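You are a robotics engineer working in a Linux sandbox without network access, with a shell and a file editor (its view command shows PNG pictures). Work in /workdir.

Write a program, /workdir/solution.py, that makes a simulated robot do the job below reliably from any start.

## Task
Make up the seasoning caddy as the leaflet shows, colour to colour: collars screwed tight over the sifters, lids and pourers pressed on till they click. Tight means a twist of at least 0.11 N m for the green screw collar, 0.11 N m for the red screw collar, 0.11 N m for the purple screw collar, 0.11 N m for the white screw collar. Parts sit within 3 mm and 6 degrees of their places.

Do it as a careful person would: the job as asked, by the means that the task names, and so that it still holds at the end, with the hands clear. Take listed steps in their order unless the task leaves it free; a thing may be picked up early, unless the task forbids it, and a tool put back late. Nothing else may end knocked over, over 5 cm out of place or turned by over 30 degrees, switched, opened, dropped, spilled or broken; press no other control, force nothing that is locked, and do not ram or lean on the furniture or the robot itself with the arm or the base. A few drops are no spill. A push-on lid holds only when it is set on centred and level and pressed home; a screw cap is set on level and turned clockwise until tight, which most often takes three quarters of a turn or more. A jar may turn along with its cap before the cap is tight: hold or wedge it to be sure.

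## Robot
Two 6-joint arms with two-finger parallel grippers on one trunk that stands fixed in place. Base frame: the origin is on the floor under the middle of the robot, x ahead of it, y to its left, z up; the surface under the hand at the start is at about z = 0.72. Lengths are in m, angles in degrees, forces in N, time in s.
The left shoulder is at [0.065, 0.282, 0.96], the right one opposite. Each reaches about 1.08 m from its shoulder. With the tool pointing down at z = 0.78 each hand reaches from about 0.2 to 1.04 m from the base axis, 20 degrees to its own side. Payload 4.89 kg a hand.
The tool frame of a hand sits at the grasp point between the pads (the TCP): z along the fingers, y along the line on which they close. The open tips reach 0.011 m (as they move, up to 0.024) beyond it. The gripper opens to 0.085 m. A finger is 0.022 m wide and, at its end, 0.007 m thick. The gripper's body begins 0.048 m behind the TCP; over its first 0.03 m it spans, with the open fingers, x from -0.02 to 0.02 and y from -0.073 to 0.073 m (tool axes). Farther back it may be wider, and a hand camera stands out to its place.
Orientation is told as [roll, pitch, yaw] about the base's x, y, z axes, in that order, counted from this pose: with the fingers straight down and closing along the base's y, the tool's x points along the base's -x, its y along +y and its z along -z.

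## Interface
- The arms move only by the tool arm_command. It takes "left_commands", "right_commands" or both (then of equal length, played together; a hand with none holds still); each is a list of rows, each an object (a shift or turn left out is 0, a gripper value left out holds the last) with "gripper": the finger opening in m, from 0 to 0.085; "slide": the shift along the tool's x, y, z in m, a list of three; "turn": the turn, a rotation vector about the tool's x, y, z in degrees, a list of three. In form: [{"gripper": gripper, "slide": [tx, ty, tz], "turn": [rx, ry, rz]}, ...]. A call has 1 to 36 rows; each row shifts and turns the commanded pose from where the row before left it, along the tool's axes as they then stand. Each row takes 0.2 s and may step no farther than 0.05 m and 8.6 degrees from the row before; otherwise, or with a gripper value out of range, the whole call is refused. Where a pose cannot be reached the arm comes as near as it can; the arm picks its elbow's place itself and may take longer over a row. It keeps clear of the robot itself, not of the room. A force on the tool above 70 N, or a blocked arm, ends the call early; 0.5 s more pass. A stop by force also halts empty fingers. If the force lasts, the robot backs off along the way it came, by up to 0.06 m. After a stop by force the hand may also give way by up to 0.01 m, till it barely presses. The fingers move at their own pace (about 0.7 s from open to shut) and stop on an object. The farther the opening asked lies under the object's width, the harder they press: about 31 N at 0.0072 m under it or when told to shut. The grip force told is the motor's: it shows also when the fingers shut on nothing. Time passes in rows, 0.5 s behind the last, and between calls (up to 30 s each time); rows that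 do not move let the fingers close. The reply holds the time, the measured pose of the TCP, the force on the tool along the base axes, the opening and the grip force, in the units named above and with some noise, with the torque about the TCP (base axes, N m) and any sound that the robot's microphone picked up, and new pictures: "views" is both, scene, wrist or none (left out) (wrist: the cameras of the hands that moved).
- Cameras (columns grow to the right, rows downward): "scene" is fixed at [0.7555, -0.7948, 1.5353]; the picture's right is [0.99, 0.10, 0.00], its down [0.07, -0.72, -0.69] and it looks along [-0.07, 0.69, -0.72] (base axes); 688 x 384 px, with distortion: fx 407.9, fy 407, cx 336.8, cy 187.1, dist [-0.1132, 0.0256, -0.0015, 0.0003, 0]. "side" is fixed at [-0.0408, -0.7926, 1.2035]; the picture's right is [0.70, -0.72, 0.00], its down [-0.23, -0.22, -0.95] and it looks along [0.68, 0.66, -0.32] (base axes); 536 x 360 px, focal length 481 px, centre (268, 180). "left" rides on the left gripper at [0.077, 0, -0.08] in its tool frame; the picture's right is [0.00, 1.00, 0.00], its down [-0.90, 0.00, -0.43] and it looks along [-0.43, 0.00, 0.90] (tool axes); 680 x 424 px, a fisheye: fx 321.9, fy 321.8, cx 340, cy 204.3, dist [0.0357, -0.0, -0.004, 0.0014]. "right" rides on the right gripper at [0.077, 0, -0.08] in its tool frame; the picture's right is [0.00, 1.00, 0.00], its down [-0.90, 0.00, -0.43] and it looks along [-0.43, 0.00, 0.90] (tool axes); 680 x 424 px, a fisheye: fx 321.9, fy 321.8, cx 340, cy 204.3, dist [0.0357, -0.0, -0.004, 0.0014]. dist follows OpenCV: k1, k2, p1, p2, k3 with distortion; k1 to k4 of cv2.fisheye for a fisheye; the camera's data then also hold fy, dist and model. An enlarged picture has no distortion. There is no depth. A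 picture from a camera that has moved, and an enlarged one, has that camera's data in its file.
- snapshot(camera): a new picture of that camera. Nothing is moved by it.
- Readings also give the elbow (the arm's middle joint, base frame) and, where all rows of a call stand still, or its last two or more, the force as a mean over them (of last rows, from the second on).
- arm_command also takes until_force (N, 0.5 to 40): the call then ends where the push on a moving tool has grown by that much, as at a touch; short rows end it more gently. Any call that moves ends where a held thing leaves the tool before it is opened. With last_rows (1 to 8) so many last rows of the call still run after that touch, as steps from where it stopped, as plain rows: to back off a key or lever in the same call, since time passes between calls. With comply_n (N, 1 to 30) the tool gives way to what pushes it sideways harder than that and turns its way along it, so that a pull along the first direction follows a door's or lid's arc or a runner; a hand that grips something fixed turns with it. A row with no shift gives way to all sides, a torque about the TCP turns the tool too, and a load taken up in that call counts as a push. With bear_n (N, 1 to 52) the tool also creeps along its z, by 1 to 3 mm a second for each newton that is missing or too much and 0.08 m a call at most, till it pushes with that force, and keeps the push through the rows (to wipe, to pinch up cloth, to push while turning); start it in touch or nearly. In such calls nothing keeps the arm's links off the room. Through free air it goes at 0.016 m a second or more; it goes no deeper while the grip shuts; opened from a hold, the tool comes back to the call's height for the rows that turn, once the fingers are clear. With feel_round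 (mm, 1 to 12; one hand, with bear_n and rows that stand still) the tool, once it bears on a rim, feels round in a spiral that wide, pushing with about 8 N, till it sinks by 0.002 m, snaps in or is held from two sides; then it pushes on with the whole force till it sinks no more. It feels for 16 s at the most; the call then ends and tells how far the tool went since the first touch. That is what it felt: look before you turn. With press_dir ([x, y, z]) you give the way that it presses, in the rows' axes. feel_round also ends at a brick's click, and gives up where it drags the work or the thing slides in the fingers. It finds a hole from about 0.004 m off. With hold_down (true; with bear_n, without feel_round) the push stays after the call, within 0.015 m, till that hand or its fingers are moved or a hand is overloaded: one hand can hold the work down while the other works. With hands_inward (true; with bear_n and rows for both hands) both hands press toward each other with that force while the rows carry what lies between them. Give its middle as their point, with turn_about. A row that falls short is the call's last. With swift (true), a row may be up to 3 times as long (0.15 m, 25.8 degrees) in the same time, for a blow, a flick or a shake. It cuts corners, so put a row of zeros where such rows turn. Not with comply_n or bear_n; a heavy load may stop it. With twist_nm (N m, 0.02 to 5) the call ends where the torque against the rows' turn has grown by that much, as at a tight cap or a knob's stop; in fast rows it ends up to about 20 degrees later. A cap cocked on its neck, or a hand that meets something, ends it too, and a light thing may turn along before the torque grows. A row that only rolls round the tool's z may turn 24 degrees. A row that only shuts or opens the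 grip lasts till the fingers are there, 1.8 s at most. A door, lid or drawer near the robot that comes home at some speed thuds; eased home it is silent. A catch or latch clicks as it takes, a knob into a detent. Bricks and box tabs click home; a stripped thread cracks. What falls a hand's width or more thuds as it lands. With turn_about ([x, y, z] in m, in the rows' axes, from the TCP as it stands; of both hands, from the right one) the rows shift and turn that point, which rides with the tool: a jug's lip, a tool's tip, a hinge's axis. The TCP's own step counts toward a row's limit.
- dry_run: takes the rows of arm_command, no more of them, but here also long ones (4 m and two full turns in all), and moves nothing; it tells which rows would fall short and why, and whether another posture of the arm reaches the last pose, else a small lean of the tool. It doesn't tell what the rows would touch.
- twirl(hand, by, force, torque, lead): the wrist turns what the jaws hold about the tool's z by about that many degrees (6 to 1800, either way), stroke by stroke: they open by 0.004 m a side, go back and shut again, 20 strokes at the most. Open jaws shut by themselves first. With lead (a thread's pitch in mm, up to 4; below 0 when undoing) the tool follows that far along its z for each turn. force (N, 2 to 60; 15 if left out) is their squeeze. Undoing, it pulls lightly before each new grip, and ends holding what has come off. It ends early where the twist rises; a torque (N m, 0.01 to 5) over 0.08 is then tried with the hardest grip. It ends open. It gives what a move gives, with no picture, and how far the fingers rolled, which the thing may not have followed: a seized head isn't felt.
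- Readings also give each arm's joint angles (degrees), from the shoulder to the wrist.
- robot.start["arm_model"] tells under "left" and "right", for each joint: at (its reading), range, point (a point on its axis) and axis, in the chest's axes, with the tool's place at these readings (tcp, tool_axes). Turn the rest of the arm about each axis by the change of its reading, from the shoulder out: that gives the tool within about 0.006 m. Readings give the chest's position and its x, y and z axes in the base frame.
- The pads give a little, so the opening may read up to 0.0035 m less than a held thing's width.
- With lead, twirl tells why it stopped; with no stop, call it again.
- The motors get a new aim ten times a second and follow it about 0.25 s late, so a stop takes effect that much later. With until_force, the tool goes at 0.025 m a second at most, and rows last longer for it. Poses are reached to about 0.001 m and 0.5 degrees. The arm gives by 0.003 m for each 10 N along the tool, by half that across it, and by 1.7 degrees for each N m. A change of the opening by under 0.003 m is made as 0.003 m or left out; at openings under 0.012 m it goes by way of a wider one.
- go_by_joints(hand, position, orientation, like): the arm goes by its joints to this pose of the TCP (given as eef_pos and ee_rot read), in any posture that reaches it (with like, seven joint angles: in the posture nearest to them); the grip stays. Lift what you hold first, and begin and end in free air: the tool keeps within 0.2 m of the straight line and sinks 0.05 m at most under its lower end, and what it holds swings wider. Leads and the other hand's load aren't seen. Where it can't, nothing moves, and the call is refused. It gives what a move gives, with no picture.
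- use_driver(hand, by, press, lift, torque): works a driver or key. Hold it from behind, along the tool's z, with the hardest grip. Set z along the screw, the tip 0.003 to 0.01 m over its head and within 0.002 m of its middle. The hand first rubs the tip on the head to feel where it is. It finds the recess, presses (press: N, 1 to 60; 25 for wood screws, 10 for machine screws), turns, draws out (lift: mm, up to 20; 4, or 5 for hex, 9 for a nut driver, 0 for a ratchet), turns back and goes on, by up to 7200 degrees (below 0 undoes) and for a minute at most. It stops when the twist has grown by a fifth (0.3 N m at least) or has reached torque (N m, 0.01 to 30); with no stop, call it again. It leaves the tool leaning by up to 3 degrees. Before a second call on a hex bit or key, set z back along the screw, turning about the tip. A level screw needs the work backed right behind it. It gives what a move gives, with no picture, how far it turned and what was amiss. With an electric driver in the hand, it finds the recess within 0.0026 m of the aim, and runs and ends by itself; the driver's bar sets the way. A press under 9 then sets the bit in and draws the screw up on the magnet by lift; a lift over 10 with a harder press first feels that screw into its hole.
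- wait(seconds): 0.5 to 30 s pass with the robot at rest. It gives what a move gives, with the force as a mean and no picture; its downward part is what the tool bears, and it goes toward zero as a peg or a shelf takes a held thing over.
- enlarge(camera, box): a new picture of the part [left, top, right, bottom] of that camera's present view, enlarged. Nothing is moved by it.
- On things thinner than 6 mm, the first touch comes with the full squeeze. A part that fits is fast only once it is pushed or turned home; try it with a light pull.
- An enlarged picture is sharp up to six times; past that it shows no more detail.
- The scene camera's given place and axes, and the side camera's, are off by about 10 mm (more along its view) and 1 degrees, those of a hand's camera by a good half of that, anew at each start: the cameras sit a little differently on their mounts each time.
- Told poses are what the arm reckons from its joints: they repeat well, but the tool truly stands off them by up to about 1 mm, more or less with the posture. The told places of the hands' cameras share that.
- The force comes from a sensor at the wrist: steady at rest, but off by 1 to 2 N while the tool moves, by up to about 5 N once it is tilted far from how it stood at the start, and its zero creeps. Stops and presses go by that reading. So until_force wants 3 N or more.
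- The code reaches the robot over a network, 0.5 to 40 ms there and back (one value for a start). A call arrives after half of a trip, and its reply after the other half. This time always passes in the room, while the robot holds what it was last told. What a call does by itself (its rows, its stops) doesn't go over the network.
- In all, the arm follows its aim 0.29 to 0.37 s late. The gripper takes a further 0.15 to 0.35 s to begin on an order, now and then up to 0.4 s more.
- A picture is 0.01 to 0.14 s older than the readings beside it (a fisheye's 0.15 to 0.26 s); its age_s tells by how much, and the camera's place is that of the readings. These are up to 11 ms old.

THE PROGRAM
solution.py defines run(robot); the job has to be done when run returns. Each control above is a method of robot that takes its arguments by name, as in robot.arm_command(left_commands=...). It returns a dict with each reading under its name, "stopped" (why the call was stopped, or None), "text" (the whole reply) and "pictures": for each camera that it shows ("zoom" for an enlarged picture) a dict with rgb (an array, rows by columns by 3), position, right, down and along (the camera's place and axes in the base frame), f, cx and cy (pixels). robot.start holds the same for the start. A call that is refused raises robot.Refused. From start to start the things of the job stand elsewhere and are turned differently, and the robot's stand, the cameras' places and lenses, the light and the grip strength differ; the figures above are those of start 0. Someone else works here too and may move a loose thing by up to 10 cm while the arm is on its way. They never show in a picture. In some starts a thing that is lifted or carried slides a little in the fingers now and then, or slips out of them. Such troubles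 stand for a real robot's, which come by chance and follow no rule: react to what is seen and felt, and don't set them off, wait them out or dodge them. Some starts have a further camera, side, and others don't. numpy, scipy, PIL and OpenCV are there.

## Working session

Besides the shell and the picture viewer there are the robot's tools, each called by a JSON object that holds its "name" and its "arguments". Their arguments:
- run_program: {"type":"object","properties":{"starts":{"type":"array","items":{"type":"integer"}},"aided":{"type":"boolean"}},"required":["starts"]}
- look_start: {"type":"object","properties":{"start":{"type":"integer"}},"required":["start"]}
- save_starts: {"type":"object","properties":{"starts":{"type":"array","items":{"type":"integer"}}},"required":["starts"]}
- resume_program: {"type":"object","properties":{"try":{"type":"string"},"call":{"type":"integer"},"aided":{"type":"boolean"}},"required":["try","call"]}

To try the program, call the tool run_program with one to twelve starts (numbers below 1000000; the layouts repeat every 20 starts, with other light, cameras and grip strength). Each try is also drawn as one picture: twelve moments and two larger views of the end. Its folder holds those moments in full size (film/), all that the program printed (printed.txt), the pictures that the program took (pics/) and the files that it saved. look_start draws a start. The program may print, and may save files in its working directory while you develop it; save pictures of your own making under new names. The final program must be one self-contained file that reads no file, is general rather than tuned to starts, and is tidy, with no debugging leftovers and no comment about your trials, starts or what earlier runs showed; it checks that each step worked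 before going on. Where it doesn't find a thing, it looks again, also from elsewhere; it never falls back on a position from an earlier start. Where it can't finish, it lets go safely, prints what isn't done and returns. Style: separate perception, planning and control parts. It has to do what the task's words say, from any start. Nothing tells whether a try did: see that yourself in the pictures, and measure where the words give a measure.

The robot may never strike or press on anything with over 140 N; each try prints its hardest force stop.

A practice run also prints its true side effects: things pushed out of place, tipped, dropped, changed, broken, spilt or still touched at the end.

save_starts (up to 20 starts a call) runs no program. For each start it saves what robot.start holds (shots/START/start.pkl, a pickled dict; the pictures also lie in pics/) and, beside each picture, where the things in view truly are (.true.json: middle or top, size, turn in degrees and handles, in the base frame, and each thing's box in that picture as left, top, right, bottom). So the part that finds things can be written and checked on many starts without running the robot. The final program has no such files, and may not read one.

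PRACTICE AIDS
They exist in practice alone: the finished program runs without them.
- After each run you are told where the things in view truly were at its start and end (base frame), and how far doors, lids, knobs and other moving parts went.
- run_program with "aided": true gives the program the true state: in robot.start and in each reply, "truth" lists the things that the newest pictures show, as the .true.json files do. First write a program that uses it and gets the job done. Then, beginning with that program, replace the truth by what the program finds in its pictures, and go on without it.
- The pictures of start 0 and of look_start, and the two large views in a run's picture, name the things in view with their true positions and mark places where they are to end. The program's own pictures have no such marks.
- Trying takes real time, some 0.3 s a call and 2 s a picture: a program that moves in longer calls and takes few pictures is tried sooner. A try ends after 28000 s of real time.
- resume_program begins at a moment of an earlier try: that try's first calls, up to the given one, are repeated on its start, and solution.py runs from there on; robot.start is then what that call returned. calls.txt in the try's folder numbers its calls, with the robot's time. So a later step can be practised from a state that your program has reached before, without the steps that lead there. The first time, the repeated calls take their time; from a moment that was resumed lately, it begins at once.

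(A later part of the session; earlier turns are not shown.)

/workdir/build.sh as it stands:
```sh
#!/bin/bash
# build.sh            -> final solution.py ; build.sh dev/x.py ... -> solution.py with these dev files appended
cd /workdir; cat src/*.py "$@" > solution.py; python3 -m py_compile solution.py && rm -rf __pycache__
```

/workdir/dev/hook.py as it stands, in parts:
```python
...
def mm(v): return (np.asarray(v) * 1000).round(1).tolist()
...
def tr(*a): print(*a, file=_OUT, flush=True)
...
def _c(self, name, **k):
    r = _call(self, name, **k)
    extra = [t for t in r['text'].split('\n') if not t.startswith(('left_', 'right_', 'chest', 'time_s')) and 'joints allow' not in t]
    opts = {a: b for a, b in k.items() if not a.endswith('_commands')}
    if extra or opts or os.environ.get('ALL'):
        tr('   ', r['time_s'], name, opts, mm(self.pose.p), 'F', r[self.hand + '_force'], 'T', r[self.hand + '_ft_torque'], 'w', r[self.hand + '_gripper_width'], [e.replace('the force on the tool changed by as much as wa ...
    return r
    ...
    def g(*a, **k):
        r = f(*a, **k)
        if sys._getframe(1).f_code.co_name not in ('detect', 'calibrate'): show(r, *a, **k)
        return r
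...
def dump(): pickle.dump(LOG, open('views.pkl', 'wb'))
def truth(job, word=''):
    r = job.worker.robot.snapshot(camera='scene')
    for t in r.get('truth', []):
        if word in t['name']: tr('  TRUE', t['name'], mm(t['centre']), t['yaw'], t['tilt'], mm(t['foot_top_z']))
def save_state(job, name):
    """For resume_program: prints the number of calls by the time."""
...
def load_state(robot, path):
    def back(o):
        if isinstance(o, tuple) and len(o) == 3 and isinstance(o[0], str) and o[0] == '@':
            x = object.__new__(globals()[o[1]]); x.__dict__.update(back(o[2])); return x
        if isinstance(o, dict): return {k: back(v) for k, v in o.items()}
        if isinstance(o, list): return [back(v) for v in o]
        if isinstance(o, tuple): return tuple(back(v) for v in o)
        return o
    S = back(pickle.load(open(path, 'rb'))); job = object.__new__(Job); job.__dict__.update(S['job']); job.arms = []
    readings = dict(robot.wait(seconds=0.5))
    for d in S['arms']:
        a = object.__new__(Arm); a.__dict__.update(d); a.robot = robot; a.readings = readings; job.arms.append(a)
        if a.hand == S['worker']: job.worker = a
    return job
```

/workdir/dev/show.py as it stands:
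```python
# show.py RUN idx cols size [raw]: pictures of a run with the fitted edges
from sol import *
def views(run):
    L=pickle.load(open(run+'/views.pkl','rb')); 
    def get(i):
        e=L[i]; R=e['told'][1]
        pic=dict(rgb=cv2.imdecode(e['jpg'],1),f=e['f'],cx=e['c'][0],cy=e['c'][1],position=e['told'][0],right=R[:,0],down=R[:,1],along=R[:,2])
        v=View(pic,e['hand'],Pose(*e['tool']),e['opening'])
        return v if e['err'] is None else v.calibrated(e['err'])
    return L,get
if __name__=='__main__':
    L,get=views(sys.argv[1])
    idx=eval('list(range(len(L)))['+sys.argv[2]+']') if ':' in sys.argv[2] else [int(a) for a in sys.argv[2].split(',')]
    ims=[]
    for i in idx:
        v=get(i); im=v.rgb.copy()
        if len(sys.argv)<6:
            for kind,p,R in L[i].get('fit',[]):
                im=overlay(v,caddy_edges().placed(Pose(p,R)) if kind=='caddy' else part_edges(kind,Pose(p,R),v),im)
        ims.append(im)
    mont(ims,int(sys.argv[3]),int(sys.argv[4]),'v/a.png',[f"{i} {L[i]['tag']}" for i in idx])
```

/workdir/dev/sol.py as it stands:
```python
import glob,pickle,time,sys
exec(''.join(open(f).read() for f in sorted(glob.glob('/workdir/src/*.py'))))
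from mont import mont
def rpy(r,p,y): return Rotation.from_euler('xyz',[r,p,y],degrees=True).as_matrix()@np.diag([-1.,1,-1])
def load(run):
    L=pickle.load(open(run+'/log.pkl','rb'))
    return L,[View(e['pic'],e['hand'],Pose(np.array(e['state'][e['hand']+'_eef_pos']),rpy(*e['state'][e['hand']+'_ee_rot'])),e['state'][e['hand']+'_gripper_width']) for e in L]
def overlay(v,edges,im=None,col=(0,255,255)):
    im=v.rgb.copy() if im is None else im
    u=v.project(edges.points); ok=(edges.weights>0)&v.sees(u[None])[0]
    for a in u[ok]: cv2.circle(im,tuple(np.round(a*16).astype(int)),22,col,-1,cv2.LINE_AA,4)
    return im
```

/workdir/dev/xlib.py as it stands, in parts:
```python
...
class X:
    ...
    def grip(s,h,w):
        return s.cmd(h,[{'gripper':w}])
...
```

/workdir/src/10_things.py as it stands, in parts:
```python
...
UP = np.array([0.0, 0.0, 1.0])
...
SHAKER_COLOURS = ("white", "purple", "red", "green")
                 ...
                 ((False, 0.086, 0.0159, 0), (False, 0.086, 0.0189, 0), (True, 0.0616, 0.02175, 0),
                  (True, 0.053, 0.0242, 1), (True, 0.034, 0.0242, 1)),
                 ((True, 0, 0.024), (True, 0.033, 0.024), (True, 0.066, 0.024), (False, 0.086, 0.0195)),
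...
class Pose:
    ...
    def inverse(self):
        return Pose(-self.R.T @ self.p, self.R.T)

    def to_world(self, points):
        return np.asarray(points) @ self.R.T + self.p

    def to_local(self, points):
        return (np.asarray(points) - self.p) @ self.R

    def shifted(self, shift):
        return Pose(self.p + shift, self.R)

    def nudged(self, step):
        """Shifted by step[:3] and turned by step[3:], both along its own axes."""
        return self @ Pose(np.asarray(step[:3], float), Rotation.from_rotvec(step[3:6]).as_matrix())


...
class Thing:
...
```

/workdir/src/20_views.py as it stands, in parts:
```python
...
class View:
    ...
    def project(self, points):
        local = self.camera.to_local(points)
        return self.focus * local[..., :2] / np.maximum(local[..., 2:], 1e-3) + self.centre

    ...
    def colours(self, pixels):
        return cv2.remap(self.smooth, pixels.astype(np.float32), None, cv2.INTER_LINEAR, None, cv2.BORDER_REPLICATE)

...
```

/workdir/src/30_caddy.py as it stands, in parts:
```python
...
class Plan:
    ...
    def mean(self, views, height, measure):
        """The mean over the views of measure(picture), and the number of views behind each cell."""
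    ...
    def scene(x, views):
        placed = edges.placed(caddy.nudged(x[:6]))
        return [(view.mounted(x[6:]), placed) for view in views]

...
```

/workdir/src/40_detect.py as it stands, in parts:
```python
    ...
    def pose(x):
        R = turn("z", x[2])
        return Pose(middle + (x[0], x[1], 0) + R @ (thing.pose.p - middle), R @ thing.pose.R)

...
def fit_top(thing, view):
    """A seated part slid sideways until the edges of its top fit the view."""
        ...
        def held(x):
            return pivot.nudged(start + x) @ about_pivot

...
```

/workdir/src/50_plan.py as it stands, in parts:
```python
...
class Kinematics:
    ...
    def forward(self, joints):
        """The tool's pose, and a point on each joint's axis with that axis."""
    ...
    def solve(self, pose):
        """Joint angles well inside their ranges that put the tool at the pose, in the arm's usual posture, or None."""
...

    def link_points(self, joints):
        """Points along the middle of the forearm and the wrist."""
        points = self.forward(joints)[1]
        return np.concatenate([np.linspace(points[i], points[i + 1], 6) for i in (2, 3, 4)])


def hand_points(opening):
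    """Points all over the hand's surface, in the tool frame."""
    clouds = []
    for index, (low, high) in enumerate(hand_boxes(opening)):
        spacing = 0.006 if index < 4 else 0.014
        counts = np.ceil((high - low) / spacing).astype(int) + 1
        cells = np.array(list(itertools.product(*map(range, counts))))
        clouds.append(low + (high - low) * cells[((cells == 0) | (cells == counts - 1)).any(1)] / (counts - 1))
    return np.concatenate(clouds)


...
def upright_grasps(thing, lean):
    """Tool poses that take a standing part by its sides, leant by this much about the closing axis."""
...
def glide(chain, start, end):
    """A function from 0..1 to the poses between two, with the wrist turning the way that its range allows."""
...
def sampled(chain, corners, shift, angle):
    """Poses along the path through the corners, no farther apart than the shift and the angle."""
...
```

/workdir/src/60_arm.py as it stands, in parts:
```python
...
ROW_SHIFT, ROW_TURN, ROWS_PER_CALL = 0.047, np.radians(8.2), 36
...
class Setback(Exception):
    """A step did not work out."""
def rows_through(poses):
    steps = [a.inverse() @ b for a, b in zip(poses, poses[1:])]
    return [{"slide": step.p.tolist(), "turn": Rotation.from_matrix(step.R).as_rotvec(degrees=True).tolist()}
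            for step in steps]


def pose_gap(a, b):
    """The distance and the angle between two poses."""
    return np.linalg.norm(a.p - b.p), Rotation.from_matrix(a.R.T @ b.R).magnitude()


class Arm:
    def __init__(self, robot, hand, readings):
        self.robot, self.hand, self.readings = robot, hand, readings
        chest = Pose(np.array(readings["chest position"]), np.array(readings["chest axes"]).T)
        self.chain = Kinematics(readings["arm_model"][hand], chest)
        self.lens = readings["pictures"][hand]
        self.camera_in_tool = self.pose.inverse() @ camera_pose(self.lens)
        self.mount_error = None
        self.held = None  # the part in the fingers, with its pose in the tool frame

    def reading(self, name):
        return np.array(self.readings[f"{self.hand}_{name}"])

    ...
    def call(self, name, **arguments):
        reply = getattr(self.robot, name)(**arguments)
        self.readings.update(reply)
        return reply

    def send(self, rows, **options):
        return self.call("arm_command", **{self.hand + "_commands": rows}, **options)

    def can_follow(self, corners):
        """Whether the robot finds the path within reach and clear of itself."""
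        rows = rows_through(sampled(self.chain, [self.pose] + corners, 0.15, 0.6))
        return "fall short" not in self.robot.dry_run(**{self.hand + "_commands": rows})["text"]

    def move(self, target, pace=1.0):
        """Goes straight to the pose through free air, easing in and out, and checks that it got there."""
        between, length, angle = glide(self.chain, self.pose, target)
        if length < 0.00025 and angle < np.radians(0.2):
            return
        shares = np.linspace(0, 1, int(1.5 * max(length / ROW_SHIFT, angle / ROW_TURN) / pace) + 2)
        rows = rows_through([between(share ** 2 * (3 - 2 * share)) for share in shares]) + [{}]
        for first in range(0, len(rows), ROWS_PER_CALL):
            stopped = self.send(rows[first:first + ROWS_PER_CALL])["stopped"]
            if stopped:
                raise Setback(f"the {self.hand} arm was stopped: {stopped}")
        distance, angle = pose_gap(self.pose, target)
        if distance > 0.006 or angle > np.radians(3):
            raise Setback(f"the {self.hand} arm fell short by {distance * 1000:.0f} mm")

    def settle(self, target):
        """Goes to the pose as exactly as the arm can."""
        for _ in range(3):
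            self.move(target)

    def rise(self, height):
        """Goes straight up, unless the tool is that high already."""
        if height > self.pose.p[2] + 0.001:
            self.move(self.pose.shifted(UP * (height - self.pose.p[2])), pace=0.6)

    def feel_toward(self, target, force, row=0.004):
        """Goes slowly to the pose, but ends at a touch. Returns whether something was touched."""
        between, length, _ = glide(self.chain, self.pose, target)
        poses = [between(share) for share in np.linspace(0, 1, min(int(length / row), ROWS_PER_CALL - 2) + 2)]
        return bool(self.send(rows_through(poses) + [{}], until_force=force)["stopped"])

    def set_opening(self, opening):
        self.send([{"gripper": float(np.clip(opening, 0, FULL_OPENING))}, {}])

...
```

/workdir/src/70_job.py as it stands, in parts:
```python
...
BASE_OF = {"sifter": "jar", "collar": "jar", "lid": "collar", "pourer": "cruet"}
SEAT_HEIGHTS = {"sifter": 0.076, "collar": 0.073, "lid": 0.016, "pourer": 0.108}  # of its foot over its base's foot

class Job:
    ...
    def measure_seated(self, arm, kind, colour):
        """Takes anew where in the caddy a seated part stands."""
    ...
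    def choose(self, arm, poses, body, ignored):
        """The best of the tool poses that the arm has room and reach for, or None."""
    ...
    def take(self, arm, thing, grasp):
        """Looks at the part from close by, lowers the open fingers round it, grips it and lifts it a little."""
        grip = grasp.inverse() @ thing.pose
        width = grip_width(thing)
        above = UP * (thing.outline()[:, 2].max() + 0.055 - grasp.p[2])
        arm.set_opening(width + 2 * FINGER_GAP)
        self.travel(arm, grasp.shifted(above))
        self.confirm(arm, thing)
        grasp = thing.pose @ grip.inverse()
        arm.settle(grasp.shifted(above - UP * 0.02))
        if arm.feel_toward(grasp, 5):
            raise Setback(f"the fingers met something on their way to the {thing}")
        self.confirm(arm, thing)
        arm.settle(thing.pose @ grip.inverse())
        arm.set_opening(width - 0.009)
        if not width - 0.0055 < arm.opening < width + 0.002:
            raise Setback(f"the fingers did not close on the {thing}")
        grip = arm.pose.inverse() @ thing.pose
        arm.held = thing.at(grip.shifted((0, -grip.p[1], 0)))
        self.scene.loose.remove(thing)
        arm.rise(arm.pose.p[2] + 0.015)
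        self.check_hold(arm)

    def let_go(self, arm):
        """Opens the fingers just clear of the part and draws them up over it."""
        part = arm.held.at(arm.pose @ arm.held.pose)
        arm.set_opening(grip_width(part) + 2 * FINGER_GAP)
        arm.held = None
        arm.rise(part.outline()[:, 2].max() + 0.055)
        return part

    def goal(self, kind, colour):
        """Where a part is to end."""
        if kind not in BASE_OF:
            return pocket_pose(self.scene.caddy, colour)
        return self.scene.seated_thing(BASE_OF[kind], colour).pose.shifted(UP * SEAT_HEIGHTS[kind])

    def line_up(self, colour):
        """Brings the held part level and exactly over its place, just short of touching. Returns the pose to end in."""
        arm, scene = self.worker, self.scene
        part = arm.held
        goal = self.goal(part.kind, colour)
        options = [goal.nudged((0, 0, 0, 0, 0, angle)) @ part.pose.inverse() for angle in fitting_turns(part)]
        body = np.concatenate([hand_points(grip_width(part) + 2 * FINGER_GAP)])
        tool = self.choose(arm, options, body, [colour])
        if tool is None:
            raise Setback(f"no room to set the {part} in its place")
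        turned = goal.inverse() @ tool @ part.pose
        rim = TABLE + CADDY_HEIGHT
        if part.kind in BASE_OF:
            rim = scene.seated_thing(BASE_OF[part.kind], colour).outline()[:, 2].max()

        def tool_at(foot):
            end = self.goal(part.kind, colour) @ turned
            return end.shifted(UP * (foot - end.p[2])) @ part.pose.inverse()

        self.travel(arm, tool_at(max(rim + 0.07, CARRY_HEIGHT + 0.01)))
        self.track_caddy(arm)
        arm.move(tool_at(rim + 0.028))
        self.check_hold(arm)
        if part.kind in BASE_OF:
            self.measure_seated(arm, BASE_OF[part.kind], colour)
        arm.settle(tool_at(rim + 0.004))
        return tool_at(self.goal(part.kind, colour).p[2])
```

```bash
cd /workdir; cat runs/008_start0/trace.txt | grep -v until_force | cut -c1-420
cat > dev/m6.py <<'E'
from show import *
L,get=views('runs/007_start0')
ims=[]
for i in (21,22,27,28,33,39):
    v=get(i); k,p,R=L[i]['fit'][0]; th=fit_top(Thing('jar','',Pose(p,R)),v); P=th.pose
    eye=P.to_local(v.camera.p); a=np.round(np.arctan2(eye[1],eye[0])/(np.pi/2))*np.pi/2; P=P.nudged((0,0,0,0,0,a))
    # profile along the camera-facing face and beyond
    zs=np.arange(-0.01,0.075,0.0001); out=[]
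    pts=np.stack([np.stack([0*zs+0.024,0*zs+y,zs],1) for y in (-0.013,-0.012,0.012,0.013)])
    c=v.colours(v.project(P.to_world(pts))).mean(0); g=np.linalg.norm(np.gradient(c,axis=0),axis=1)
    pk=[(round(zs[j]*1000,1),round(float(g[j]),1)) for j in range(3,len(g)-3) if g[j]==g[max(0,j-8):j+9].max() and g[j]>0.45]
    xs=np.arange(-0.035,0.035,0.0001)
    def prof(pts):
        c=v.colours(v.project(P.to_world(pts))).mean(0); g=np.linalg.norm(np.gradient(c,axis=0),axis=1)
        return [round(float(xs[j]*1000),1) for j in range(3,len(g)-3) if g[j]==g[max(0,j-6):j+7].max() and g[j]>2 and abs(xs[j])>0.019]
    print(i,(P.to_local(v.camera.p)*1000).round(0),(1000*(th.pose.p-p))[:2].round(1),'face',[(float(a),b) for a,b in pk])
    print('    x@61.6',prof(np.stack([np.stack([xs,0*xs+y,0*xs+0.0616],1) for y in (-0.008,0,0.008)])),'y',prof(np.stack([np.stack([0*xs+y,xs,0*xs+0.0616],1) for y in (0.008,0.01,0.012)])))
E
python3 dev/m6.py
```

```text
zero [[0.0, 0.0, 0.0], [0.0, 0.0, 0.0], [0.0, 0.0, 0.0], [0.0, 0.0, 0.0], [0.0, 0.0, 0.0]]
x.2 [[0.0, 0.0, 0.0], [0.0, 0.0, 0.0], [0.0, 0.0, 0.0], [0.0, 0.0, 0.0], [1.4, 0.8, 0.1], [1.4, 0.8, 0.1], [1.4, 0.8, 0.1], [1.4, 0.8, 0.1], [1.4, 0.8, 0.1], [1.4, 0.8, 0.1], [2.2, 0.7, 0.1], [2.2, 0.7, 0.1]]
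updown [[2.3, 0.6, 0.0], [2.5, 0.6, -0.3], [2.4, 0.6, -0.2], [2.4, 0.4, -0.2], [2.4, 0.4, -0.1], [2.4, 0.5, -0.3]]
slow [[2.3, 0.2, -0.4], [2.3, 0.4, -0.3], [2.2, 0.1, -0.9], [2.3, -0.1, -0.6], [2.6, 0.6, -0.2], [2.3, 0.5, -0.1]]
slow uf [[2.5, 0.3, -0.4], [2.4, 0.5, -0.3], [2.3, 0.4, -0.2], [2.3, 0.1, 0.0]]
21 [ 81.  -4. 226.] [-0.1  0. ] face [(1.6, 1.1), (7.2, 0.6), (14.9, 0.5), (33.8, 3.9), (43.0, 4.9), (45.9, 5.1), (56.0, 8.0), (60.6, 1.3), (64.1, 1.7), (68.5, 1.9)]
    x@61.6 [-30.8, -29.0, -27.3, -21.8, 21.4, 23.1, 24.3, 25.9, 29.0, 29.8, 32.2] y [-24.6, -23.7, -22.9, -21.6, 19.3, 21.7, 22.9, 24.9]
22 [ 81.  -3. 147.] [-0.1  0. ] face [(1.3, 1.6), (4.4, 0.7), (7.5, 0.5), (33.8, 4.8), (43.1, 5.0), (46.4, 8.0), (56.1, 9.7), (60.1, 2.0), (63.5, 0.6), (65.2, 0.8), (74.1, 0.6)]
    x@61.6 [-27.3, -22.0, 24.9, 27.4, 32.6, 34.1] y [-34.0, -30.7, -29.9, -25.3, -24.0, -21.7, 21.8, 25.7, 27.9, 28.8, 29.7, 32.7, 33.8]
27 [ 81.  -2. 225.] [-0.  0.] face [(1.3, 1.4), (7.0, 0.5), (33.9, 3.0), (41.5, 7.8), (43.3, 5.1), (45.5, 6.0), (47.0, 8.9), (55.8, 1.6), (60.5, 1.2), (64.0, 1.5), (68.5, 1.8)]
    x@61.6 [-28.6, -27.4, -23.7, -21.8, 21.5, 23.2, 24.3, 25.9, 29.9, 32.3] y [-24.7, -23.7, -21.6, 20.2, 21.7, 24.9]
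28 [ 83.  -2. 147.] [-0.   0.1] face [(0.1, 1.7), (3.3, 0.9), (33.6, 5.1), (41.8, 14.6), (43.2, 9.1), (45.8, 11.0), (46.9, 15.6), (55.9, 3.5), (59.8, 2.2), (62.5, 1.6), (64.8, 0.5), (66.1, 0.7), (67.1, 0.5), (69.2, 0.5), (73.3, 0.8)]
    x@61.6 [-27.7, -21.9, 23.6, 25.2, 27.7, 32.7, 33.8] y [-34.2, -30.0, -25.5, -23.8, -21.7, 21.9, 24.5, 25.8, 29.0, 29.9, 30.8, 34.0]
33 [ 82.  -3. 226.] [-0.  0.] face [(1.3, 1.6), (6.8, 0.9), (33.7, 2.8), (41.1, 7.0), (43.0, 1.6), (45.2, 2.2), (47.1, 7.9), (55.8, 3.0), (60.7, 0.7), (64.3, 0.7), (68.5, 1.5), (73.1, 0.5)]
    x@61.6 [-21.9, 21.5, 23.5, 24.4, 26.0, 28.8, 30.5, 32.4] y [-24.7, -23.8, -21.7, 19.4, 20.5, 22.6, 25.0]
39 [ 82.  -4. 226.] [-0.  0.] face [(1.6, 1.8), (7.3, 1.7), (26.1, 0.7), (34.0, 2.4), (42.3, 6.4), (46.4, 7.2), (55.8, 2.0), (63.9, 0.6), (68.3, 2.2), (72.1, 0.5)]
    x@61.6 [-31.5, -30.8, -27.5, -24.8, -21.8, 21.5, 26.0, 28.9, 30.1, 32.4, 34.4] y [-24.6, -21.6, 19.6, 20.6, 21.6, 22.8, 24.9]
```

```bash
cd /workdir; python3 - <<'E'
p='/workdir/src/10_things.py'; s=open(p).read()
s=s.replace("(True, 0.053, 0.0242, 1), (True, 0.034, 0.0242, 1)),","(True, 0.0559, 0.024, 1), (True, 0.0338, 0.024, 1), (True, 0.0013, 0.024, 1)),")
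open(p,'w').write(s)
p='/workdir/src/50_plan.py'; s=open(p).read()
s=s.replace('''    def link_points(''','''    def just_above(self, pose):
        """A pose a little higher up from which every joint has a clear step to make to this one."""
        joints = self.solve(pose)
        if joints is None:
            return pose.shifted(UP * 0.004)
        tool, points, axes = self.forward(joints)
        upward = np.where(np.cross(axes, tool.p - points)[:, 2] < -0.01, -1, 1)
        return self.forward(joints + np.radians(0.35) * upward)[0]

    def link_points(''')
s=s.replace('''def hand_points(opening):
    """Points all over the hand's surface, in the tool frame."""''','''def hand_points(opening):
    """Points all over the hand's surface, in the tool frame."""''')
open(p,'w').write(s)
p='/workdir/src/60_arm.py'; s=open(p).read()
a=s.index('    def settle('); b=s.index('    def rise(')
s=s[:a]+'''    def settle(self, target):
        """Goes to the pose as exactly as the arm can. Joints ignore tiny steps, so it comes in by one clear step."""
        self.move(target)
        for _ in range(3):
            if pose_gap(self.pose, target)[0] < 0.0003:
                return
            for pose in (self.chain.just_above(target), target):
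                self.send(rows_through([self.pose, pose]) + [{}])

'''+s[b:]
open(p,'w').write(s)
p='/workdir/src/70_job.py'; s=open(p).read()
s=s.replace("arm.settle(grasp.shifted(above - UP * 0.02))","arm.move(grasp.shifted(above - UP * 0.02))")
s=s.replace("arm.settle(thing.pose @ grip.inverse())","arm.move(thing.pose @ grip.inverse())")
open(p,'w').write(s)
E
cat > dev/e6.py <<'E'
def run(robot):
    job=load_state(robot,'/workdir/runs/007_start0/s1.pkl'); arm=job.worker
    try:
        rng=np.random.default_rng(0); P=arm.pose
        for i in range(5):
            T=P.shifted(rng.uniform(-0.02,0.02,3)+UP*0.02); arm.move(T); out=[mm(arm.pose.p-T.p)]
            for _ in range(2):
                for pose in (arm.chain.just_above(T),T): arm.send(rows_through([arm.pose,pose])+[{}]); out.append(mm(arm.pose.p-pose.p))
            tr(out)
        tr(mm(arm.chain.just_above(T).p-T.p))
        for colour in SHAKER_COLOURS[:2]:
            opts=[(t,job.choose(arm,upright_grasps(t,0),hand_points(0.046),[t])) for t in job.scene.loose if t.kind=='sifter']
            thing,g=[o for o in opts if o[1]][0]
            job.take(arm,thing,g)
            end=job.line_up(colour); tr('aim',mm(end.p),'at',mm(arm.pose.p))
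            arm.feel_toward(end.shifted(-UP*0.002),4,0.001); tr('foot',mm((arm.pose@arm.held.pose).p))
            part=job.let_go(arm); job.scene.seated['sifter',colour]=job.scene.caddy.inverse()@job.goal('sifter',colour)
            job.measure_seated(arm,'sifter',colour)
        truth(job,'sifter'); save_state(job,'s2')
    except Exception: traceback.print_exc()
    dump()
E
./build.sh dev/hook.py dev/e6.py
```

```text
(no output)
```

{"name": "resume_program", "arguments": {"try": "007_start0", "call": 170, "aided": true}}

```text
start 0: the program ran to its end; ended at 339 s after 87 calls; force stops 0; side effects: none; picture: runs/009_start0/film.png
truly, at the start (base frame, m): oak caddy middle [0.615, -0.1, 0.739], turned -90.0 degrees; oregano jar middle [0.474, -0.22, 0.763], turned 74.0 degrees; steel sifter middle [0.673, 0.199, 0.725], turned -31.0 degrees; chilli jar middle [0.753, -0.336, 0.763], turned -19.0 degrees; steel sifter middle [0.442, -0.01, 0.725], turned -55.0 degrees; garlic jar middle [0.773, -0.208, 0.763], turned -98.0 degrees; steel sifter middle [0.853, 0.234, 0.725], turned 13.0 degrees; parmesan jar middle [0.769, -0.082, 0.763], turned -13.0 degrees; steel sifter middle [0.7, 0.275, 0.725], turned -127.0 degrees; oil cruet middle [0.651, -0.412, 0.783], turned 179.0 degrees; vinegar cruet middle [0.879, -0.443, 0.783], turned -153.0 degrees; green screw collar middle [0.686, 0.127, 0.731], turned 156.0 degrees; green shaker lid middle [0.481, 0.203, 0.725], turned -156.0 degrees; red screw collar middle [0.512, 0.094, 0.731], turned 78.0 degrees; red shaker lid middle [0.863, 0.153, 0.725], turned 10.0 degrees; purple screw collar middle [0.597, 0.083, 0.731], turned 55.0 degrees
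truly, at the end (base frame, m): oak caddy middle [0.615, -0.1, 0.739], turned -90.0 degrees; oregano jar middle [0.573, -0.018, 0.773], turned 90.0 degrees; steel sifter middle [0.654, -0.182, 0.813], turned -62.0 degrees; chilli jar middle [0.574, -0.183, 0.773], turned 0.0 degrees; steel sifter middle [0.655, -0.02, 0.813], turned -70.0 degrees; garlic jar middle [0.656, -0.019, 0.773], turned -90.0 degrees; steel sifter middle [0.853, 0.234, 0.725], turned 13.0 degrees; parmesan jar middle [0.655, -0.182, 0.773], turned 0.0 degrees; steel sifter middle [0.7, 0.275, 0.725], turned -127.0 degrees; oil cruet middle [0.651, -0.412, 0.783], turned 179.0 degrees; vinegar cruet middle [0.879, -0.443, 0.783], turned -153.0 degrees; green screw collar middle [0.686, 0.127, 0.731], turned 156.0 degrees; green shaker lid middle [0.481, 0.203, 0.725], turned -156.0 degrees; red screw collar middle [0.512, 0.094, 0.731], turned 78.0 degrees; red shaker lid middle [0.863, 0.153, 0.725], turned 10.0 degrees; purple screw collar middle [0.597, 0.083, 0.731], turned 55.0 degrees
```

```bash
cd /workdir; cat runs/009_start0/trace.txt | cut -c1-250; cat runs/009_start0/printed.txt; python3 dev/show.py runs/009_start0 0:8 4 340
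```

```text
[[0.3, 0.4, 0.7], [-0.1, -0.1, 0.4], [-0.2, 0.5, -0.5], [0.1, 0.3, -0.3], [0.3, -0.6, 0.9]]
[[0.1, 0.2, 0.1], [0.1, -0.5, -0.9], [0.3, 0.3, 0.5], [-0.1, -0.0, -1.0], [0.0, 0.6, 0.6]]
[[-0.4, -0.5, -0.2], [-0.1, 0.5, 0.3], [0.3, -0.6, 0.1], [0.3, 0.4, -0.1], [-0.3, -0.8, 0.1]]
[[0.1, 0.2, -0.2], [-0.4, 0.6, 0.7], [0.4, 0.1, -0.5], [-0.0, -0.6, 0.3], [-0.4, 0.2, -0.4]]
[[0.3, -0.0, 0.4], [0.4, -0.2, 0.2], [-0.3, 0.3, -0.4], [0.3, -0.1, -0.2], [-0.1, 0.5, 0.6]]
[2.3, 3.7, 7.2]
 pic 0 table sifter [674.9, 199.5, 720.0] d [2.0, 1.3] 0.0 q 0.99
    278.7 arm_command {'until_force': 5} [675.3, 198.8, 749.5] F [-0.2, 0.3, -0.3] T [-0.06, -0.04, 0.02] w 0.0463 []
 pic 1 table sifter [674.9, 199.5, 720.0] d [0.1, -0.0] 0.0 q 0.9
 pic 2 hand sifter [-1.3, -1.1, 29.9] d [-0.9, -1.1, 0.3] [0.4, -0.4, 0.0] q 0.99 w 0.0372
 pic 3 caddy [617.2, -100.2] d [0.5, 0.3] -0.1 q 0.96
 pic 4 hand sifter [-1.5, -0.1, 30.0] d [-0.3, 0.9, 0.1] [0.1, 0.6, 0.0] q 0.9 w 0.0372
 pic 5 top white jar [657.0, -181.6, 730.4] d [-0.7, 0.3, 0.0] q 0.84
aim [655.4, -182.1, 836.3] at [655.6, -182.1, 850.2]
    299.6 arm_command {'until_force': 4} [655.5, -182.2, 837.7] F [0.3, 0.0, 0.3] T [-0.05, 0.07, 0.02] w 0.0372 ["stopped in row 16 (right hand): UF; the commanded pose now lies on the row's line, as far along as the tool got"]
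foot [657.0, -181.6, 807.8]
 pic 6 top sifter [657.7, -181.7, 806.4] d [0.7, -0.2, 0.0] q 0.9
 pic 7 table sifter [443.6, -9.6, 720.0] d [0.4, 0.8] 0.0 q 0.99
    312.3 arm_command {'until_force': 5} [444.3, -9.5, 749.5] F [0.0, -0.2, -0.7] T [0.0, 0.0, 0.02] w 0.0461 []
 pic 8 table sifter [443.6, -9.3, 720.0] d [0.0, 0.3] 0.0 q 0.91
 pic 9 hand sifter [-1.4, -0.8, 30.7] d [-0.8, -0.8, 0.9] [0.2, 0.2, 0.0] q 0.96 w 0.0368
 pic 10 caddy [616.7, -100.2] d [-0.5, -0.0] 0.0 q 0.92
 pic 11 hand sifter [-2.6, -0.5, 31.4] d [-1.2, 0.3, 0.8] [-0.1, -1.8, -0.0] q 0.93 w 0.0368
 pic 12 top purple jar [657.9, -18.9, 730.1] d [0.4, -0.3, 0.0] q 0.94
aim [655.9, -19.4, 837.6] at [656.5, -19.1, 851.2]
    335.9 arm_command {'until_force': 4} [656.7, -19.3, 838.6] F [0.4, 0.0, -0.1] T [0.03, 0.11, 0.01] w 0.0368 ["stopped in row 17 (right hand): UF; the commanded pose now lies on the row's line, as far along as the tool got"]
foot [658.7, -18.8, 807.1]
 pic 13 top sifter [658.2, -19.0, 806.1] d [0.3, -0.1, 0.0] q 0.92
  TRUE steel sifter [654.0, -182.0, 813.0] -62.0 0 [808.0, 819.0]
  TRUE steel sifter [655.0, -20.0, 813.0] -70.0 0 [808.0, 819.0]
  TRUE steel sifter [853.0, 234.0, 725.0] 13.0 0 [720.0, 731.0]
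  TRUE steel sifter [700.0, 275.0, 725.0] -127.0 0 [720.0, 731.0]
STATE s2 338.4
```

View /workdir/v/a.png

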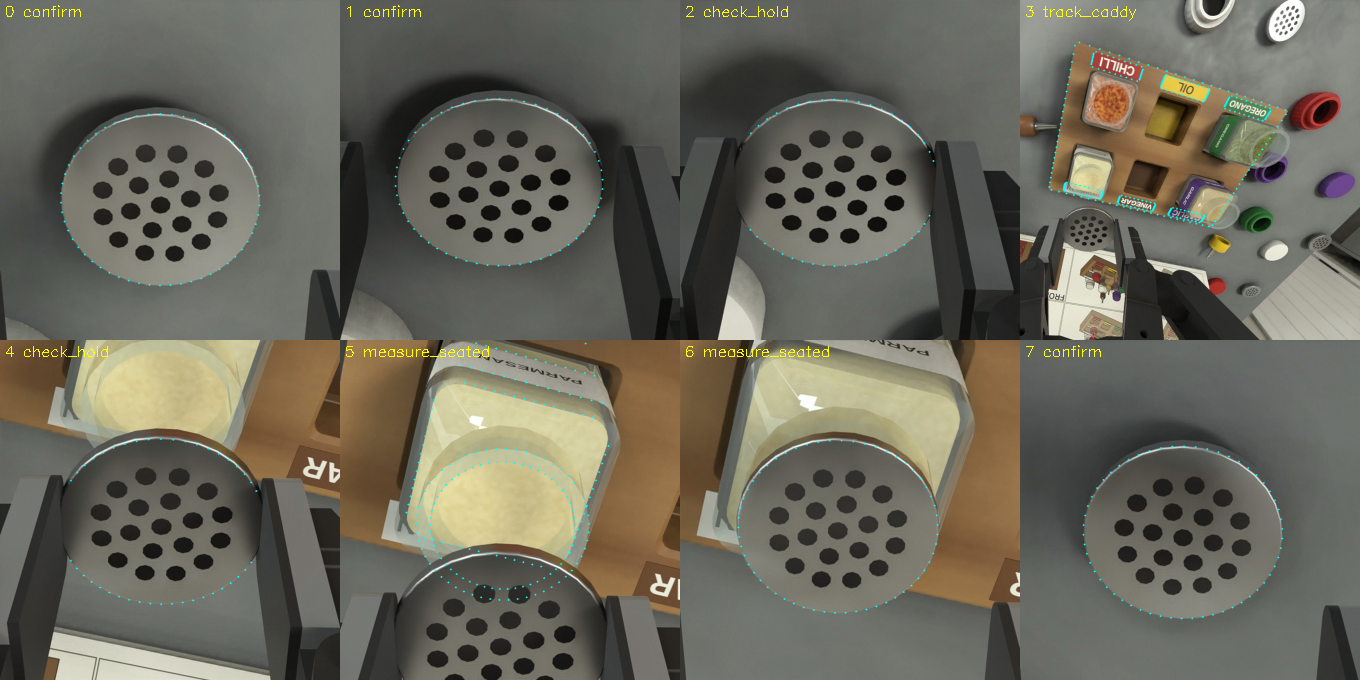

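```bash
cd /workdir; python3 - <<'E'
p='/workdir/src/50_plan.py'; s=open(p).read()
a=s.index('    def just_above('); b=s.index('    def link_points(')
s=s[:a]+s[b:]
open(p,'w').write(s)
p='/workdir/src/60_arm.py'; s=open(p).read()
a=s.index('    def send('); b=s.index('    def rise(')
s=s[:a]+'''    def send(self, rows, **options):
        reply = self.call("arm_command", **{self.hand + "_commands": rows}, **options)
        if reply["stopped"] or options:
            self.aim = self.pose
        return reply

    def can_follow(self, corners):
        """Whether the robot finds the path within reach and clear of itself."""
        rows = rows_through(sampled(self.chain, [self.aim] + corners, 0.15, 0.6))
        return "fall short" not in self.robot.dry_run(**{self.hand + "_commands": rows})["text"]

    def move(self, target, pace=1.0):
        """Goes straight to the pose through free air, easing in and out, and checks that it got there."""
        between, length, angle = glide(self.chain, self.aim, target)
        if length < 0.0001 and angle < np.radians(0.1):
            return
        shares = np.linspace(0, 1, int(1.5 * max(length / ROW_SHIFT, angle / ROW_TURN) / pace) + 2)
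        rows = rows_through([between(share ** 2 * (3 - 2 * share)) for share in shares]) + [{}]
        for first in range(0, len(rows), ROWS_PER_CALL):
            stopped = self.send(rows[first:first + ROWS_PER_CALL])["stopped"]
            if stopped:
                raise Setback(f"the {self.hand} arm was stopped: {stopped}")
        distance, angle = pose_gap(self.pose, target)
        self.aim = target.shifted(0.3 * (self.pose.p - target.p))
        if distance > 0.002 or angle > np.radians(0.4):
            self.aim = self.pose
        if distance > 0.006 or angle > np.radians(3):
            raise Setback(f"the {self.hand} arm fell short by {distance * 1000:.0f} mm")

'''+s[b:]
s=s.replace('''        self.mount_error = None
''','''        self.aim = self.pose  # the commanded pose, from which the rows of a call count
        self.mount_error = None
''')
s=s.replace("self.move(self.pose.shifted(UP * (height - self.pose.p[2])), pace=0.6)","self.move(self.aim.shifted(UP * (height - self.aim.p[2])), pace=0.6)")
s=s.replace("between, length, _ = glide(self.chain, self.pose, target)","between, length, _ = glide(self.chain, self.aim, target)")
open(p,'w').write(s)
p='/workdir/src/70_job.py'; s=open(p).read()
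s=s.replace("arm.settle(tool_at(rim + 0.004))","arm.move(tool_at(rim + 0.004))").replace('"sifter": 0.076','"sifter": 0.078')
open(p,'w').write(s)
p='/workdir/dev/hook.py'; s=open(p).read()
s=s.replace("a.readings = readings; job.arms.append(a)","a.readings = readings; a.aim = a.pose; job.arms.append(a)")
s=s.replace('''e.replace('the force on the tool changed by as much as was asked','UF')[:300]''','''e.replace('the force on the tool changed by as much as was asked','UF').split('; the commanded pose')[0][:400]''')
s=s.replace("if extra or opts or os.environ.get('ALL'):","if extra or (opts and list(opts) != ['until_force']):")
open(p,'w').write(s)
E
cat > dev/e6.py <<'E'
def run(robot):
    job=load_state(robot,'/workdir/runs/009_start0/s2.pkl'); arm=job.worker
    try:
        for n,colour in enumerate(SHAKER_COLOURS[:2]):
            thing=[t for t in job.scene.loose if t.kind=='collar' and t.colour==colour][0]
            g=job.choose(arm,upright_grasps(thing,0),hand_points(0.055),[thing])
            job.take(arm,thing,g)
            job.scene.seated['jar',colour].p[2]=0.010
            end=job.line_up(colour); tr('aim',mm(end.p),'at',mm(arm.pose.p))
            arm.feel_toward(end.shifted(-UP*0.002),4,0.001); tr('foot',mm((arm.pose@arm.held.pose).p)); truth(job,colour+' screw')
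            if n==0:
                save_state(job,'s3')
                r=arm.call('twirl',hand=arm.hand,by=720,force=20,torque=0.16,lead=3); tr(arm.reading('ee_rot')); arm.aim=arm.pose
            else:
                for i in range(12):
                    r=arm.send([{'turn':[0,0,10]}]*4+[{}],bear_n=5,twist_nm=0.16); tr(arm.reading('ee_rot'))
                    if r['stopped']: break
                    if i%3==2: 
                        arm.set_opening(0.055); arm.send([{'turn':[0,0,-20]}]*6+[{}]); arm.set_opening(0.038)
            part=job.let_go(arm); job.scene.seated['collar',colour]=job.scene.caddy.inverse()@job.goal('collar',colour)
            truth(job,colour+' screw')
            job.measure_seated(arm,'collar',colour)
        truth(job,'cad'); save_state(job,'s4')
    except Exception: traceback.print_exc()
    dump()
E
./build.sh dev/hook.py dev/e6.py; tail -1 runs/009_start0/calls.txt
```

```text
257 338.5 s snapshot
```

{"name": "resume_program", "arguments": {"try": "009_start0", "call": 257, "aided": true}}

```text
start 0: the program ran to its end; ended at 424 s after 30 calls; force stops 0; side effects: none; picture: runs/010_start0/film.png
truly, at the start (base frame, m): oak caddy middle [0.615, -0.1, 0.739], turned -90.0 degrees; oregano jar middle [0.474, -0.22, 0.763], turned 74.0 degrees; steel sifter middle [0.673, 0.199, 0.725], turned -31.0 degrees; chilli jar middle [0.753, -0.336, 0.763], turned -19.0 degrees; steel sifter middle [0.442, -0.01, 0.725], turned -55.0 degrees; garlic jar middle [0.773, -0.208, 0.763], turned -98.0 degrees; steel sifter middle [0.853, 0.234, 0.725], turned 13.0 degrees; parmesan jar middle [0.769, -0.082, 0.763], turned -13.0 degrees; steel sifter middle [0.7, 0.275, 0.725], turned -127.0 degrees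; oil cruet middle [0.651, -0.412, 0.783], turned 179.0 degrees; vinegar cruet middle [0.879, -0.443, 0.783], turned -153.0 degrees; green screw collar middle [0.686, 0.127, 0.731], turned 156.0 degrees; green shaker lid middle [0.481, 0.203, 0.725], turned -156.0 degrees; red screw collar middle [0.512, 0.094, 0.731], turned 78.0 degrees; red shaker lid middle [0.863, 0.153, 0.725], turned 10.0 degrees; purple screw collar middle [0.597, 0.083, 0.731], turned 55.0 degrees
truly, at the end (base frame, m): oak caddy middle [0.615, -0.1, 0.739], turned -90.0 degrees; oregano jar middle [0.573, -0.018, 0.773], turned 90.0 degrees; steel sifter middle [0.655, -0.182, 0.813], turned -67.0 degrees; chilli jar middle [0.574, -0.183, 0.773], turned 0.0 degrees; steel sifter middle [0.655, -0.02, 0.813], turned -70.0 degrees; garlic jar middle [0.656, -0.019, 0.773], turned -90.0 degrees; steel sifter middle [0.853, 0.234, 0.725], turned 13.0 degrees; parmesan jar middle [0.656, -0.182, 0.773], turned -5.0 degrees; steel sifter middle [0.7, 0.275, 0.725], turned -127.0 degrees; oil cruet middle [0.651, -0.412, 0.783], turned 179.0 degrees; vinegar cruet middle [0.879, -0.443, 0.783], turned -153.0 degrees; green screw collar middle [0.686, 0.127, 0.731], turned 156.0 degrees; green shaker lid middle [0.481, 0.203, 0.725], turned -156.0 degrees; red screw collar middle [0.512, 0.094, 0.731], turned 78.0 degrees; red shaker lid middle [0.863, 0.153, 0.725], turned 10.0 degrees; purple screw collar middle [0.597, 0.083, 0.731], turned 55.0 degrees
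Traceback (most recent call last):
  File "solution.py", line 1407, in run
    job.measure_seated(arm,'collar',colour)
    ~~~~~~~~~~~~~~~~~~^^^^^^^^^^^^^^^^^^^^^
  File "solution.py", line 1233, in measure_seated
    raise Setback(f"the {thing} is not seen in its place")
<run_path>.Setback: the white collar is not seen in its place
```

```bash
cd /workdir; cat runs/010_start0/trace.txt | cut -c1-520; cat runs/010_start0/printed.txt; python3 dev/show.py runs/010_start0 0,1,2,4,5,6,11,13 4 340;  tail -1 runs/010_start0/calls.txt
```

```text
 pic 0 table white collar [452.5, -99.9, 720.0] d [0.3, 0.8] 0.0 q 0.85
 pic 1 table white collar [452.5, -99.6, 720.0] d [0.1, 0.3] 0.0 q 0.88
 pic 2 hand white collar [0.3, -0.7, 24.2] d [-0.1, -0.7, -0.4] [0.1, -0.5, -0.0] q 0.9 w 0.0461
 pic 3 caddy [617.0, -100.4] d [0.3, -0.2] -0.0 q 0.95
 pic 4 hand white collar [0.0, -0.6, 24.5] d [-0.3, 0.0, 0.3] [0.0, -0.0, 0.0] q 0.87 w 0.0461
 pic 5 top white jar [657.6, -181.2, 730.0] d [0.8, 0.6, 0.0] q 0.55
aim [657.5, -180.6, 827.5] at [656.7, -180.4, 844.6]
    365.9 arm_command {'until_force': 4} [657.2, -180.4, 836.5] F [0.0, -0.1, -0.7] T [-0.01, 0.0, 0.02] w 0.0461 ['stopped in row 10 (right hand): UF']
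foot [657.3, -181.0, 812.0]
STATE s3 365.9
    420.5 twirl {'hand': 'right', 'by': 720, 'force': 20, 'torque': 0.16, 'lead': 3} [656.8, -181.8, 832.7] F [0.8, 0.3, -0.8] T [-0.05, 0.12, 0.02] w 0.068 ['fingers rolled: 720.0', 'strokes: 6']
[ 0.8  0.5 29.2]
 pic 6 top white collar [657.4, -180.9, 803.0] d [-0.2, 0.4, 0.0] q 0.29
Traceback (most recent call last):
  File "solution.py", line 1407, in run
    job.measure_seated(arm,'collar',colour)
    ~~~~~~~~~~~~~~~~~~^^^^^^^^^^^^^^^^^^^^^
  File "solution.py", line 1233, in measure_seated
    raise Setback(f"the {thing} is not seen in its place")
<run_path>.Setback: the white collar is not seen in its place
287 423.7 s enlargeTraceback (most recent call last):
  File "/workdir/dev/show.py", line 16, in <module>
    v=get(i); im=v.rgb.copy()
  File "/workdir/dev/show.py", line 6, in get
    e=L[i]; R=e['told'][1]
      ~^^^
IndexError: list index out of range
```

View /workdir/v/a.png

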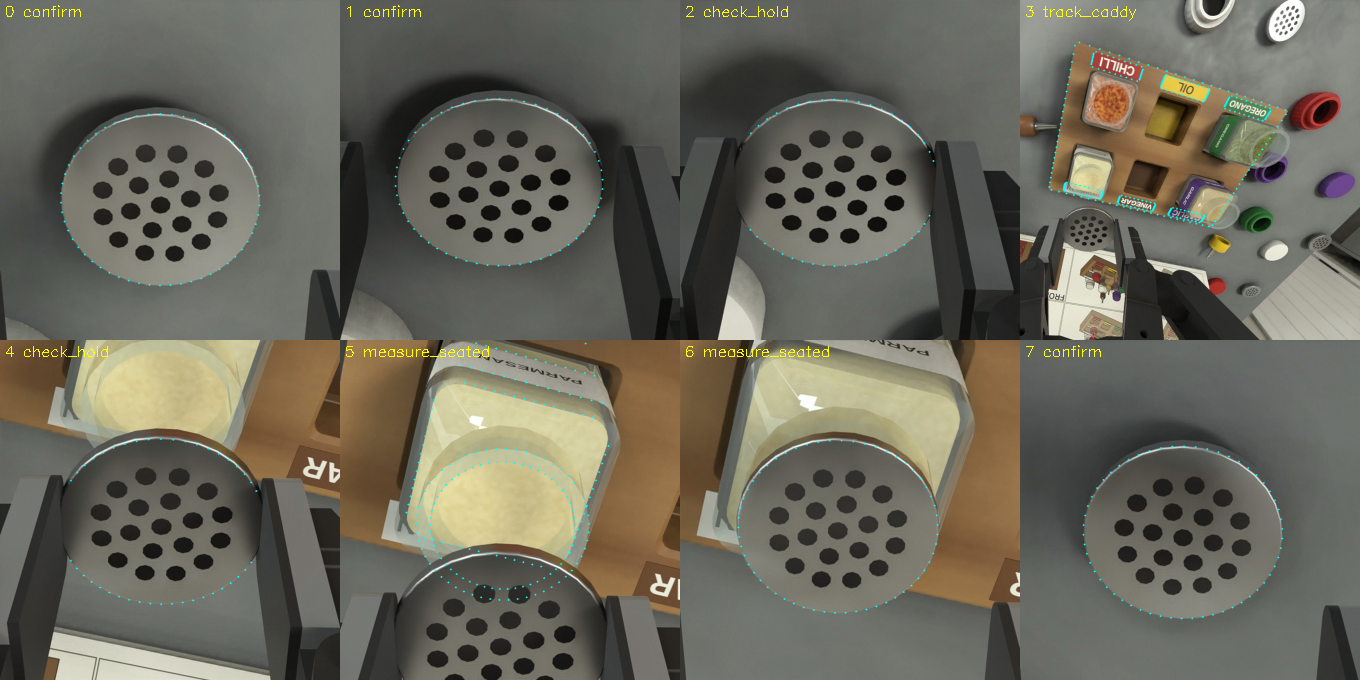

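```bash
cd /workdir; sed -i 's/    ims=\[\]$/    ims=[]; idx=[i for i in idx if i<len(L)]/' dev/show.py
cat > dev/e6.py <<'E'
def run(robot):
    job=load_state(robot,'/workdir/runs/009_start0/s2.pkl'); arm=job.worker
    Arm.call=_call
    def line(r):
        t=[t for t in robot.snapshot(camera='right')['truth'] if 'purple screw' in t['name'] or 'garlic' in t['name']]
        tr(round(np.degrees(arm.pose.yaw)),mm(arm.pose.p),r['right_force'],r['right_ft_torque'][2],r['right_gripper_width'],[(a['yaw'],a['tilt'],mm(a['centre'])) for a in t],[l[:200] for l in r['text'].split('\n') if not l.startswith(('left_', 'right_', 'chest', 'time_s')) and 'joints allow' not in l])
    try:
        for n,colour in enumerate(['purple']):
            thing=[t for t in job.scene.loose if t.kind=='collar' and t.colour==colour][0]
            g=job.choose(arm,upright_grasps(thing,0),hand_points(0.055),[thing])
            job.take(arm,thing,g)
            job.scene.seated['jar',colour].p[2]=0.010
            end=job.line_up(colour); tr('aim',mm(end.p),'at',mm(arm.pose.p))
            arm.feel_toward(end.shifted(-UP*0.002),4,0.001); tr('foot',mm((arm.pose@arm.held.pose).p)); truth(job,colour+' screw')
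            save_state(job,'s3')
            for i in range(16):
                r=arm.send([{'turn':[0,0,8]}]*5+[{}]*2,bear_n=5,twist_nm=0.2); line(r)
                if r['stopped']: break
                if i%3==2: 
                    arm.set_opening(0.055); arm.send([{'turn':[0,0,-20]}]*6+[{}]); arm.set_opening(0.038)
            part=job.let_go(arm); job.scene.seated['collar',colour]=job.scene.caddy.inverse()@job.goal('collar',colour)
            truth(job,colour+' screw')
            save_state(job,'s4')
            job.measure_seated(arm,'collar',colour)
    except Exception: traceback.print_exc()
    dump()
E
./build.sh dev/hook.py dev/e6.py
```

```text
(no output)
```

{"name": "resume_program", "arguments": {"try": "009_start0", "call": 257, "aided": true}}

```text
start 0: the program ran to its end; ended at 438 s after 76 calls; force stops 0; side effects: none; picture: runs/011_start0/film.png
truly, at the start (base frame, m): oak caddy middle [0.615, -0.1, 0.739], turned -90.0 degrees; oregano jar middle [0.474, -0.22, 0.763], turned 74.0 degrees; steel sifter middle [0.673, 0.199, 0.725], turned -31.0 degrees; chilli jar middle [0.753, -0.336, 0.763], turned -19.0 degrees; steel sifter middle [0.442, -0.01, 0.725], turned -55.0 degrees; garlic jar middle [0.773, -0.208, 0.763], turned -98.0 degrees; steel sifter middle [0.853, 0.234, 0.725], turned 13.0 degrees; parmesan jar middle [0.769, -0.082, 0.763], turned -13.0 degrees; steel sifter middle [0.7, 0.275, 0.725], turned -127.0 degrees; oil cruet middle [0.651, -0.412, 0.783], turned 179.0 degrees; vinegar cruet middle [0.879, -0.443, 0.783], turned -153.0 degrees; green screw collar middle [0.686, 0.127, 0.731], turned 156.0 degrees; green shaker lid middle [0.481, 0.203, 0.725], turned -156.0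 degrees; red screw collar middle [0.512, 0.094, 0.731], turned 78.0 degrees; red shaker lid middle [0.863, 0.153, 0.725], turned 10.0 degrees; purple screw collar middle [0.597, 0.083, 0.731], turned 55.0 degrees
truly, at the end (base frame, m): oak caddy middle [0.615, -0.1, 0.739], turned -90.0 degrees; oregano jar middle [0.573, -0.018, 0.773], turned 90.0 degrees; steel sifter middle [0.654, -0.182, 0.813], turned -62.0 degrees; chilli jar middle [0.574, -0.183, 0.773], turned 0.0 degrees; steel sifter middle [0.656, -0.019, 0.813], turned -75.0 degrees; garlic jar middle [0.656, -0.018, 0.773], turned -95.0 degrees; steel sifter middle [0.853, 0.234, 0.725], turned 13.0 degrees; parmesan jar middle [0.655, -0.182, 0.773], turned 0.0 degrees; steel sifter middle [0.7, 0.275, 0.725], turned -127.0 degrees; oil cruet middle [0.651, -0.412, 0.783], turned 179.0 degrees; vinegar cruet middle [0.879, -0.443, 0.783], turned -153.0 degrees; green screw collar middle [0.686, 0.127, 0.731], turned 156.0 degrees; green shaker lid middle [0.481, 0.203, 0.725], turned -156.0 degrees; red screw collar middle [0.512, 0.094, 0.731], turned 78.0 degrees; red shaker lid middle [0.863, 0.153, 0.725], turned 10.0 degrees; purple screw collar middle [0.656, -0.018, 0.818], turned -137.0 degrees
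Traceback (most recent call last):
  File "solution.py", line 1409, in run
    job.measure_seated(arm,'collar',colour)
    ~~~~~~~~~~~~~~~~~~^^^^^^^^^^^^^^^^^^^^^
  File "solution.py", line 1233, in measure_seated
    raise Setback(f"the {thing} is not seen in its place")
<run_path>.Setback: the purple collar is not seen in its place
```

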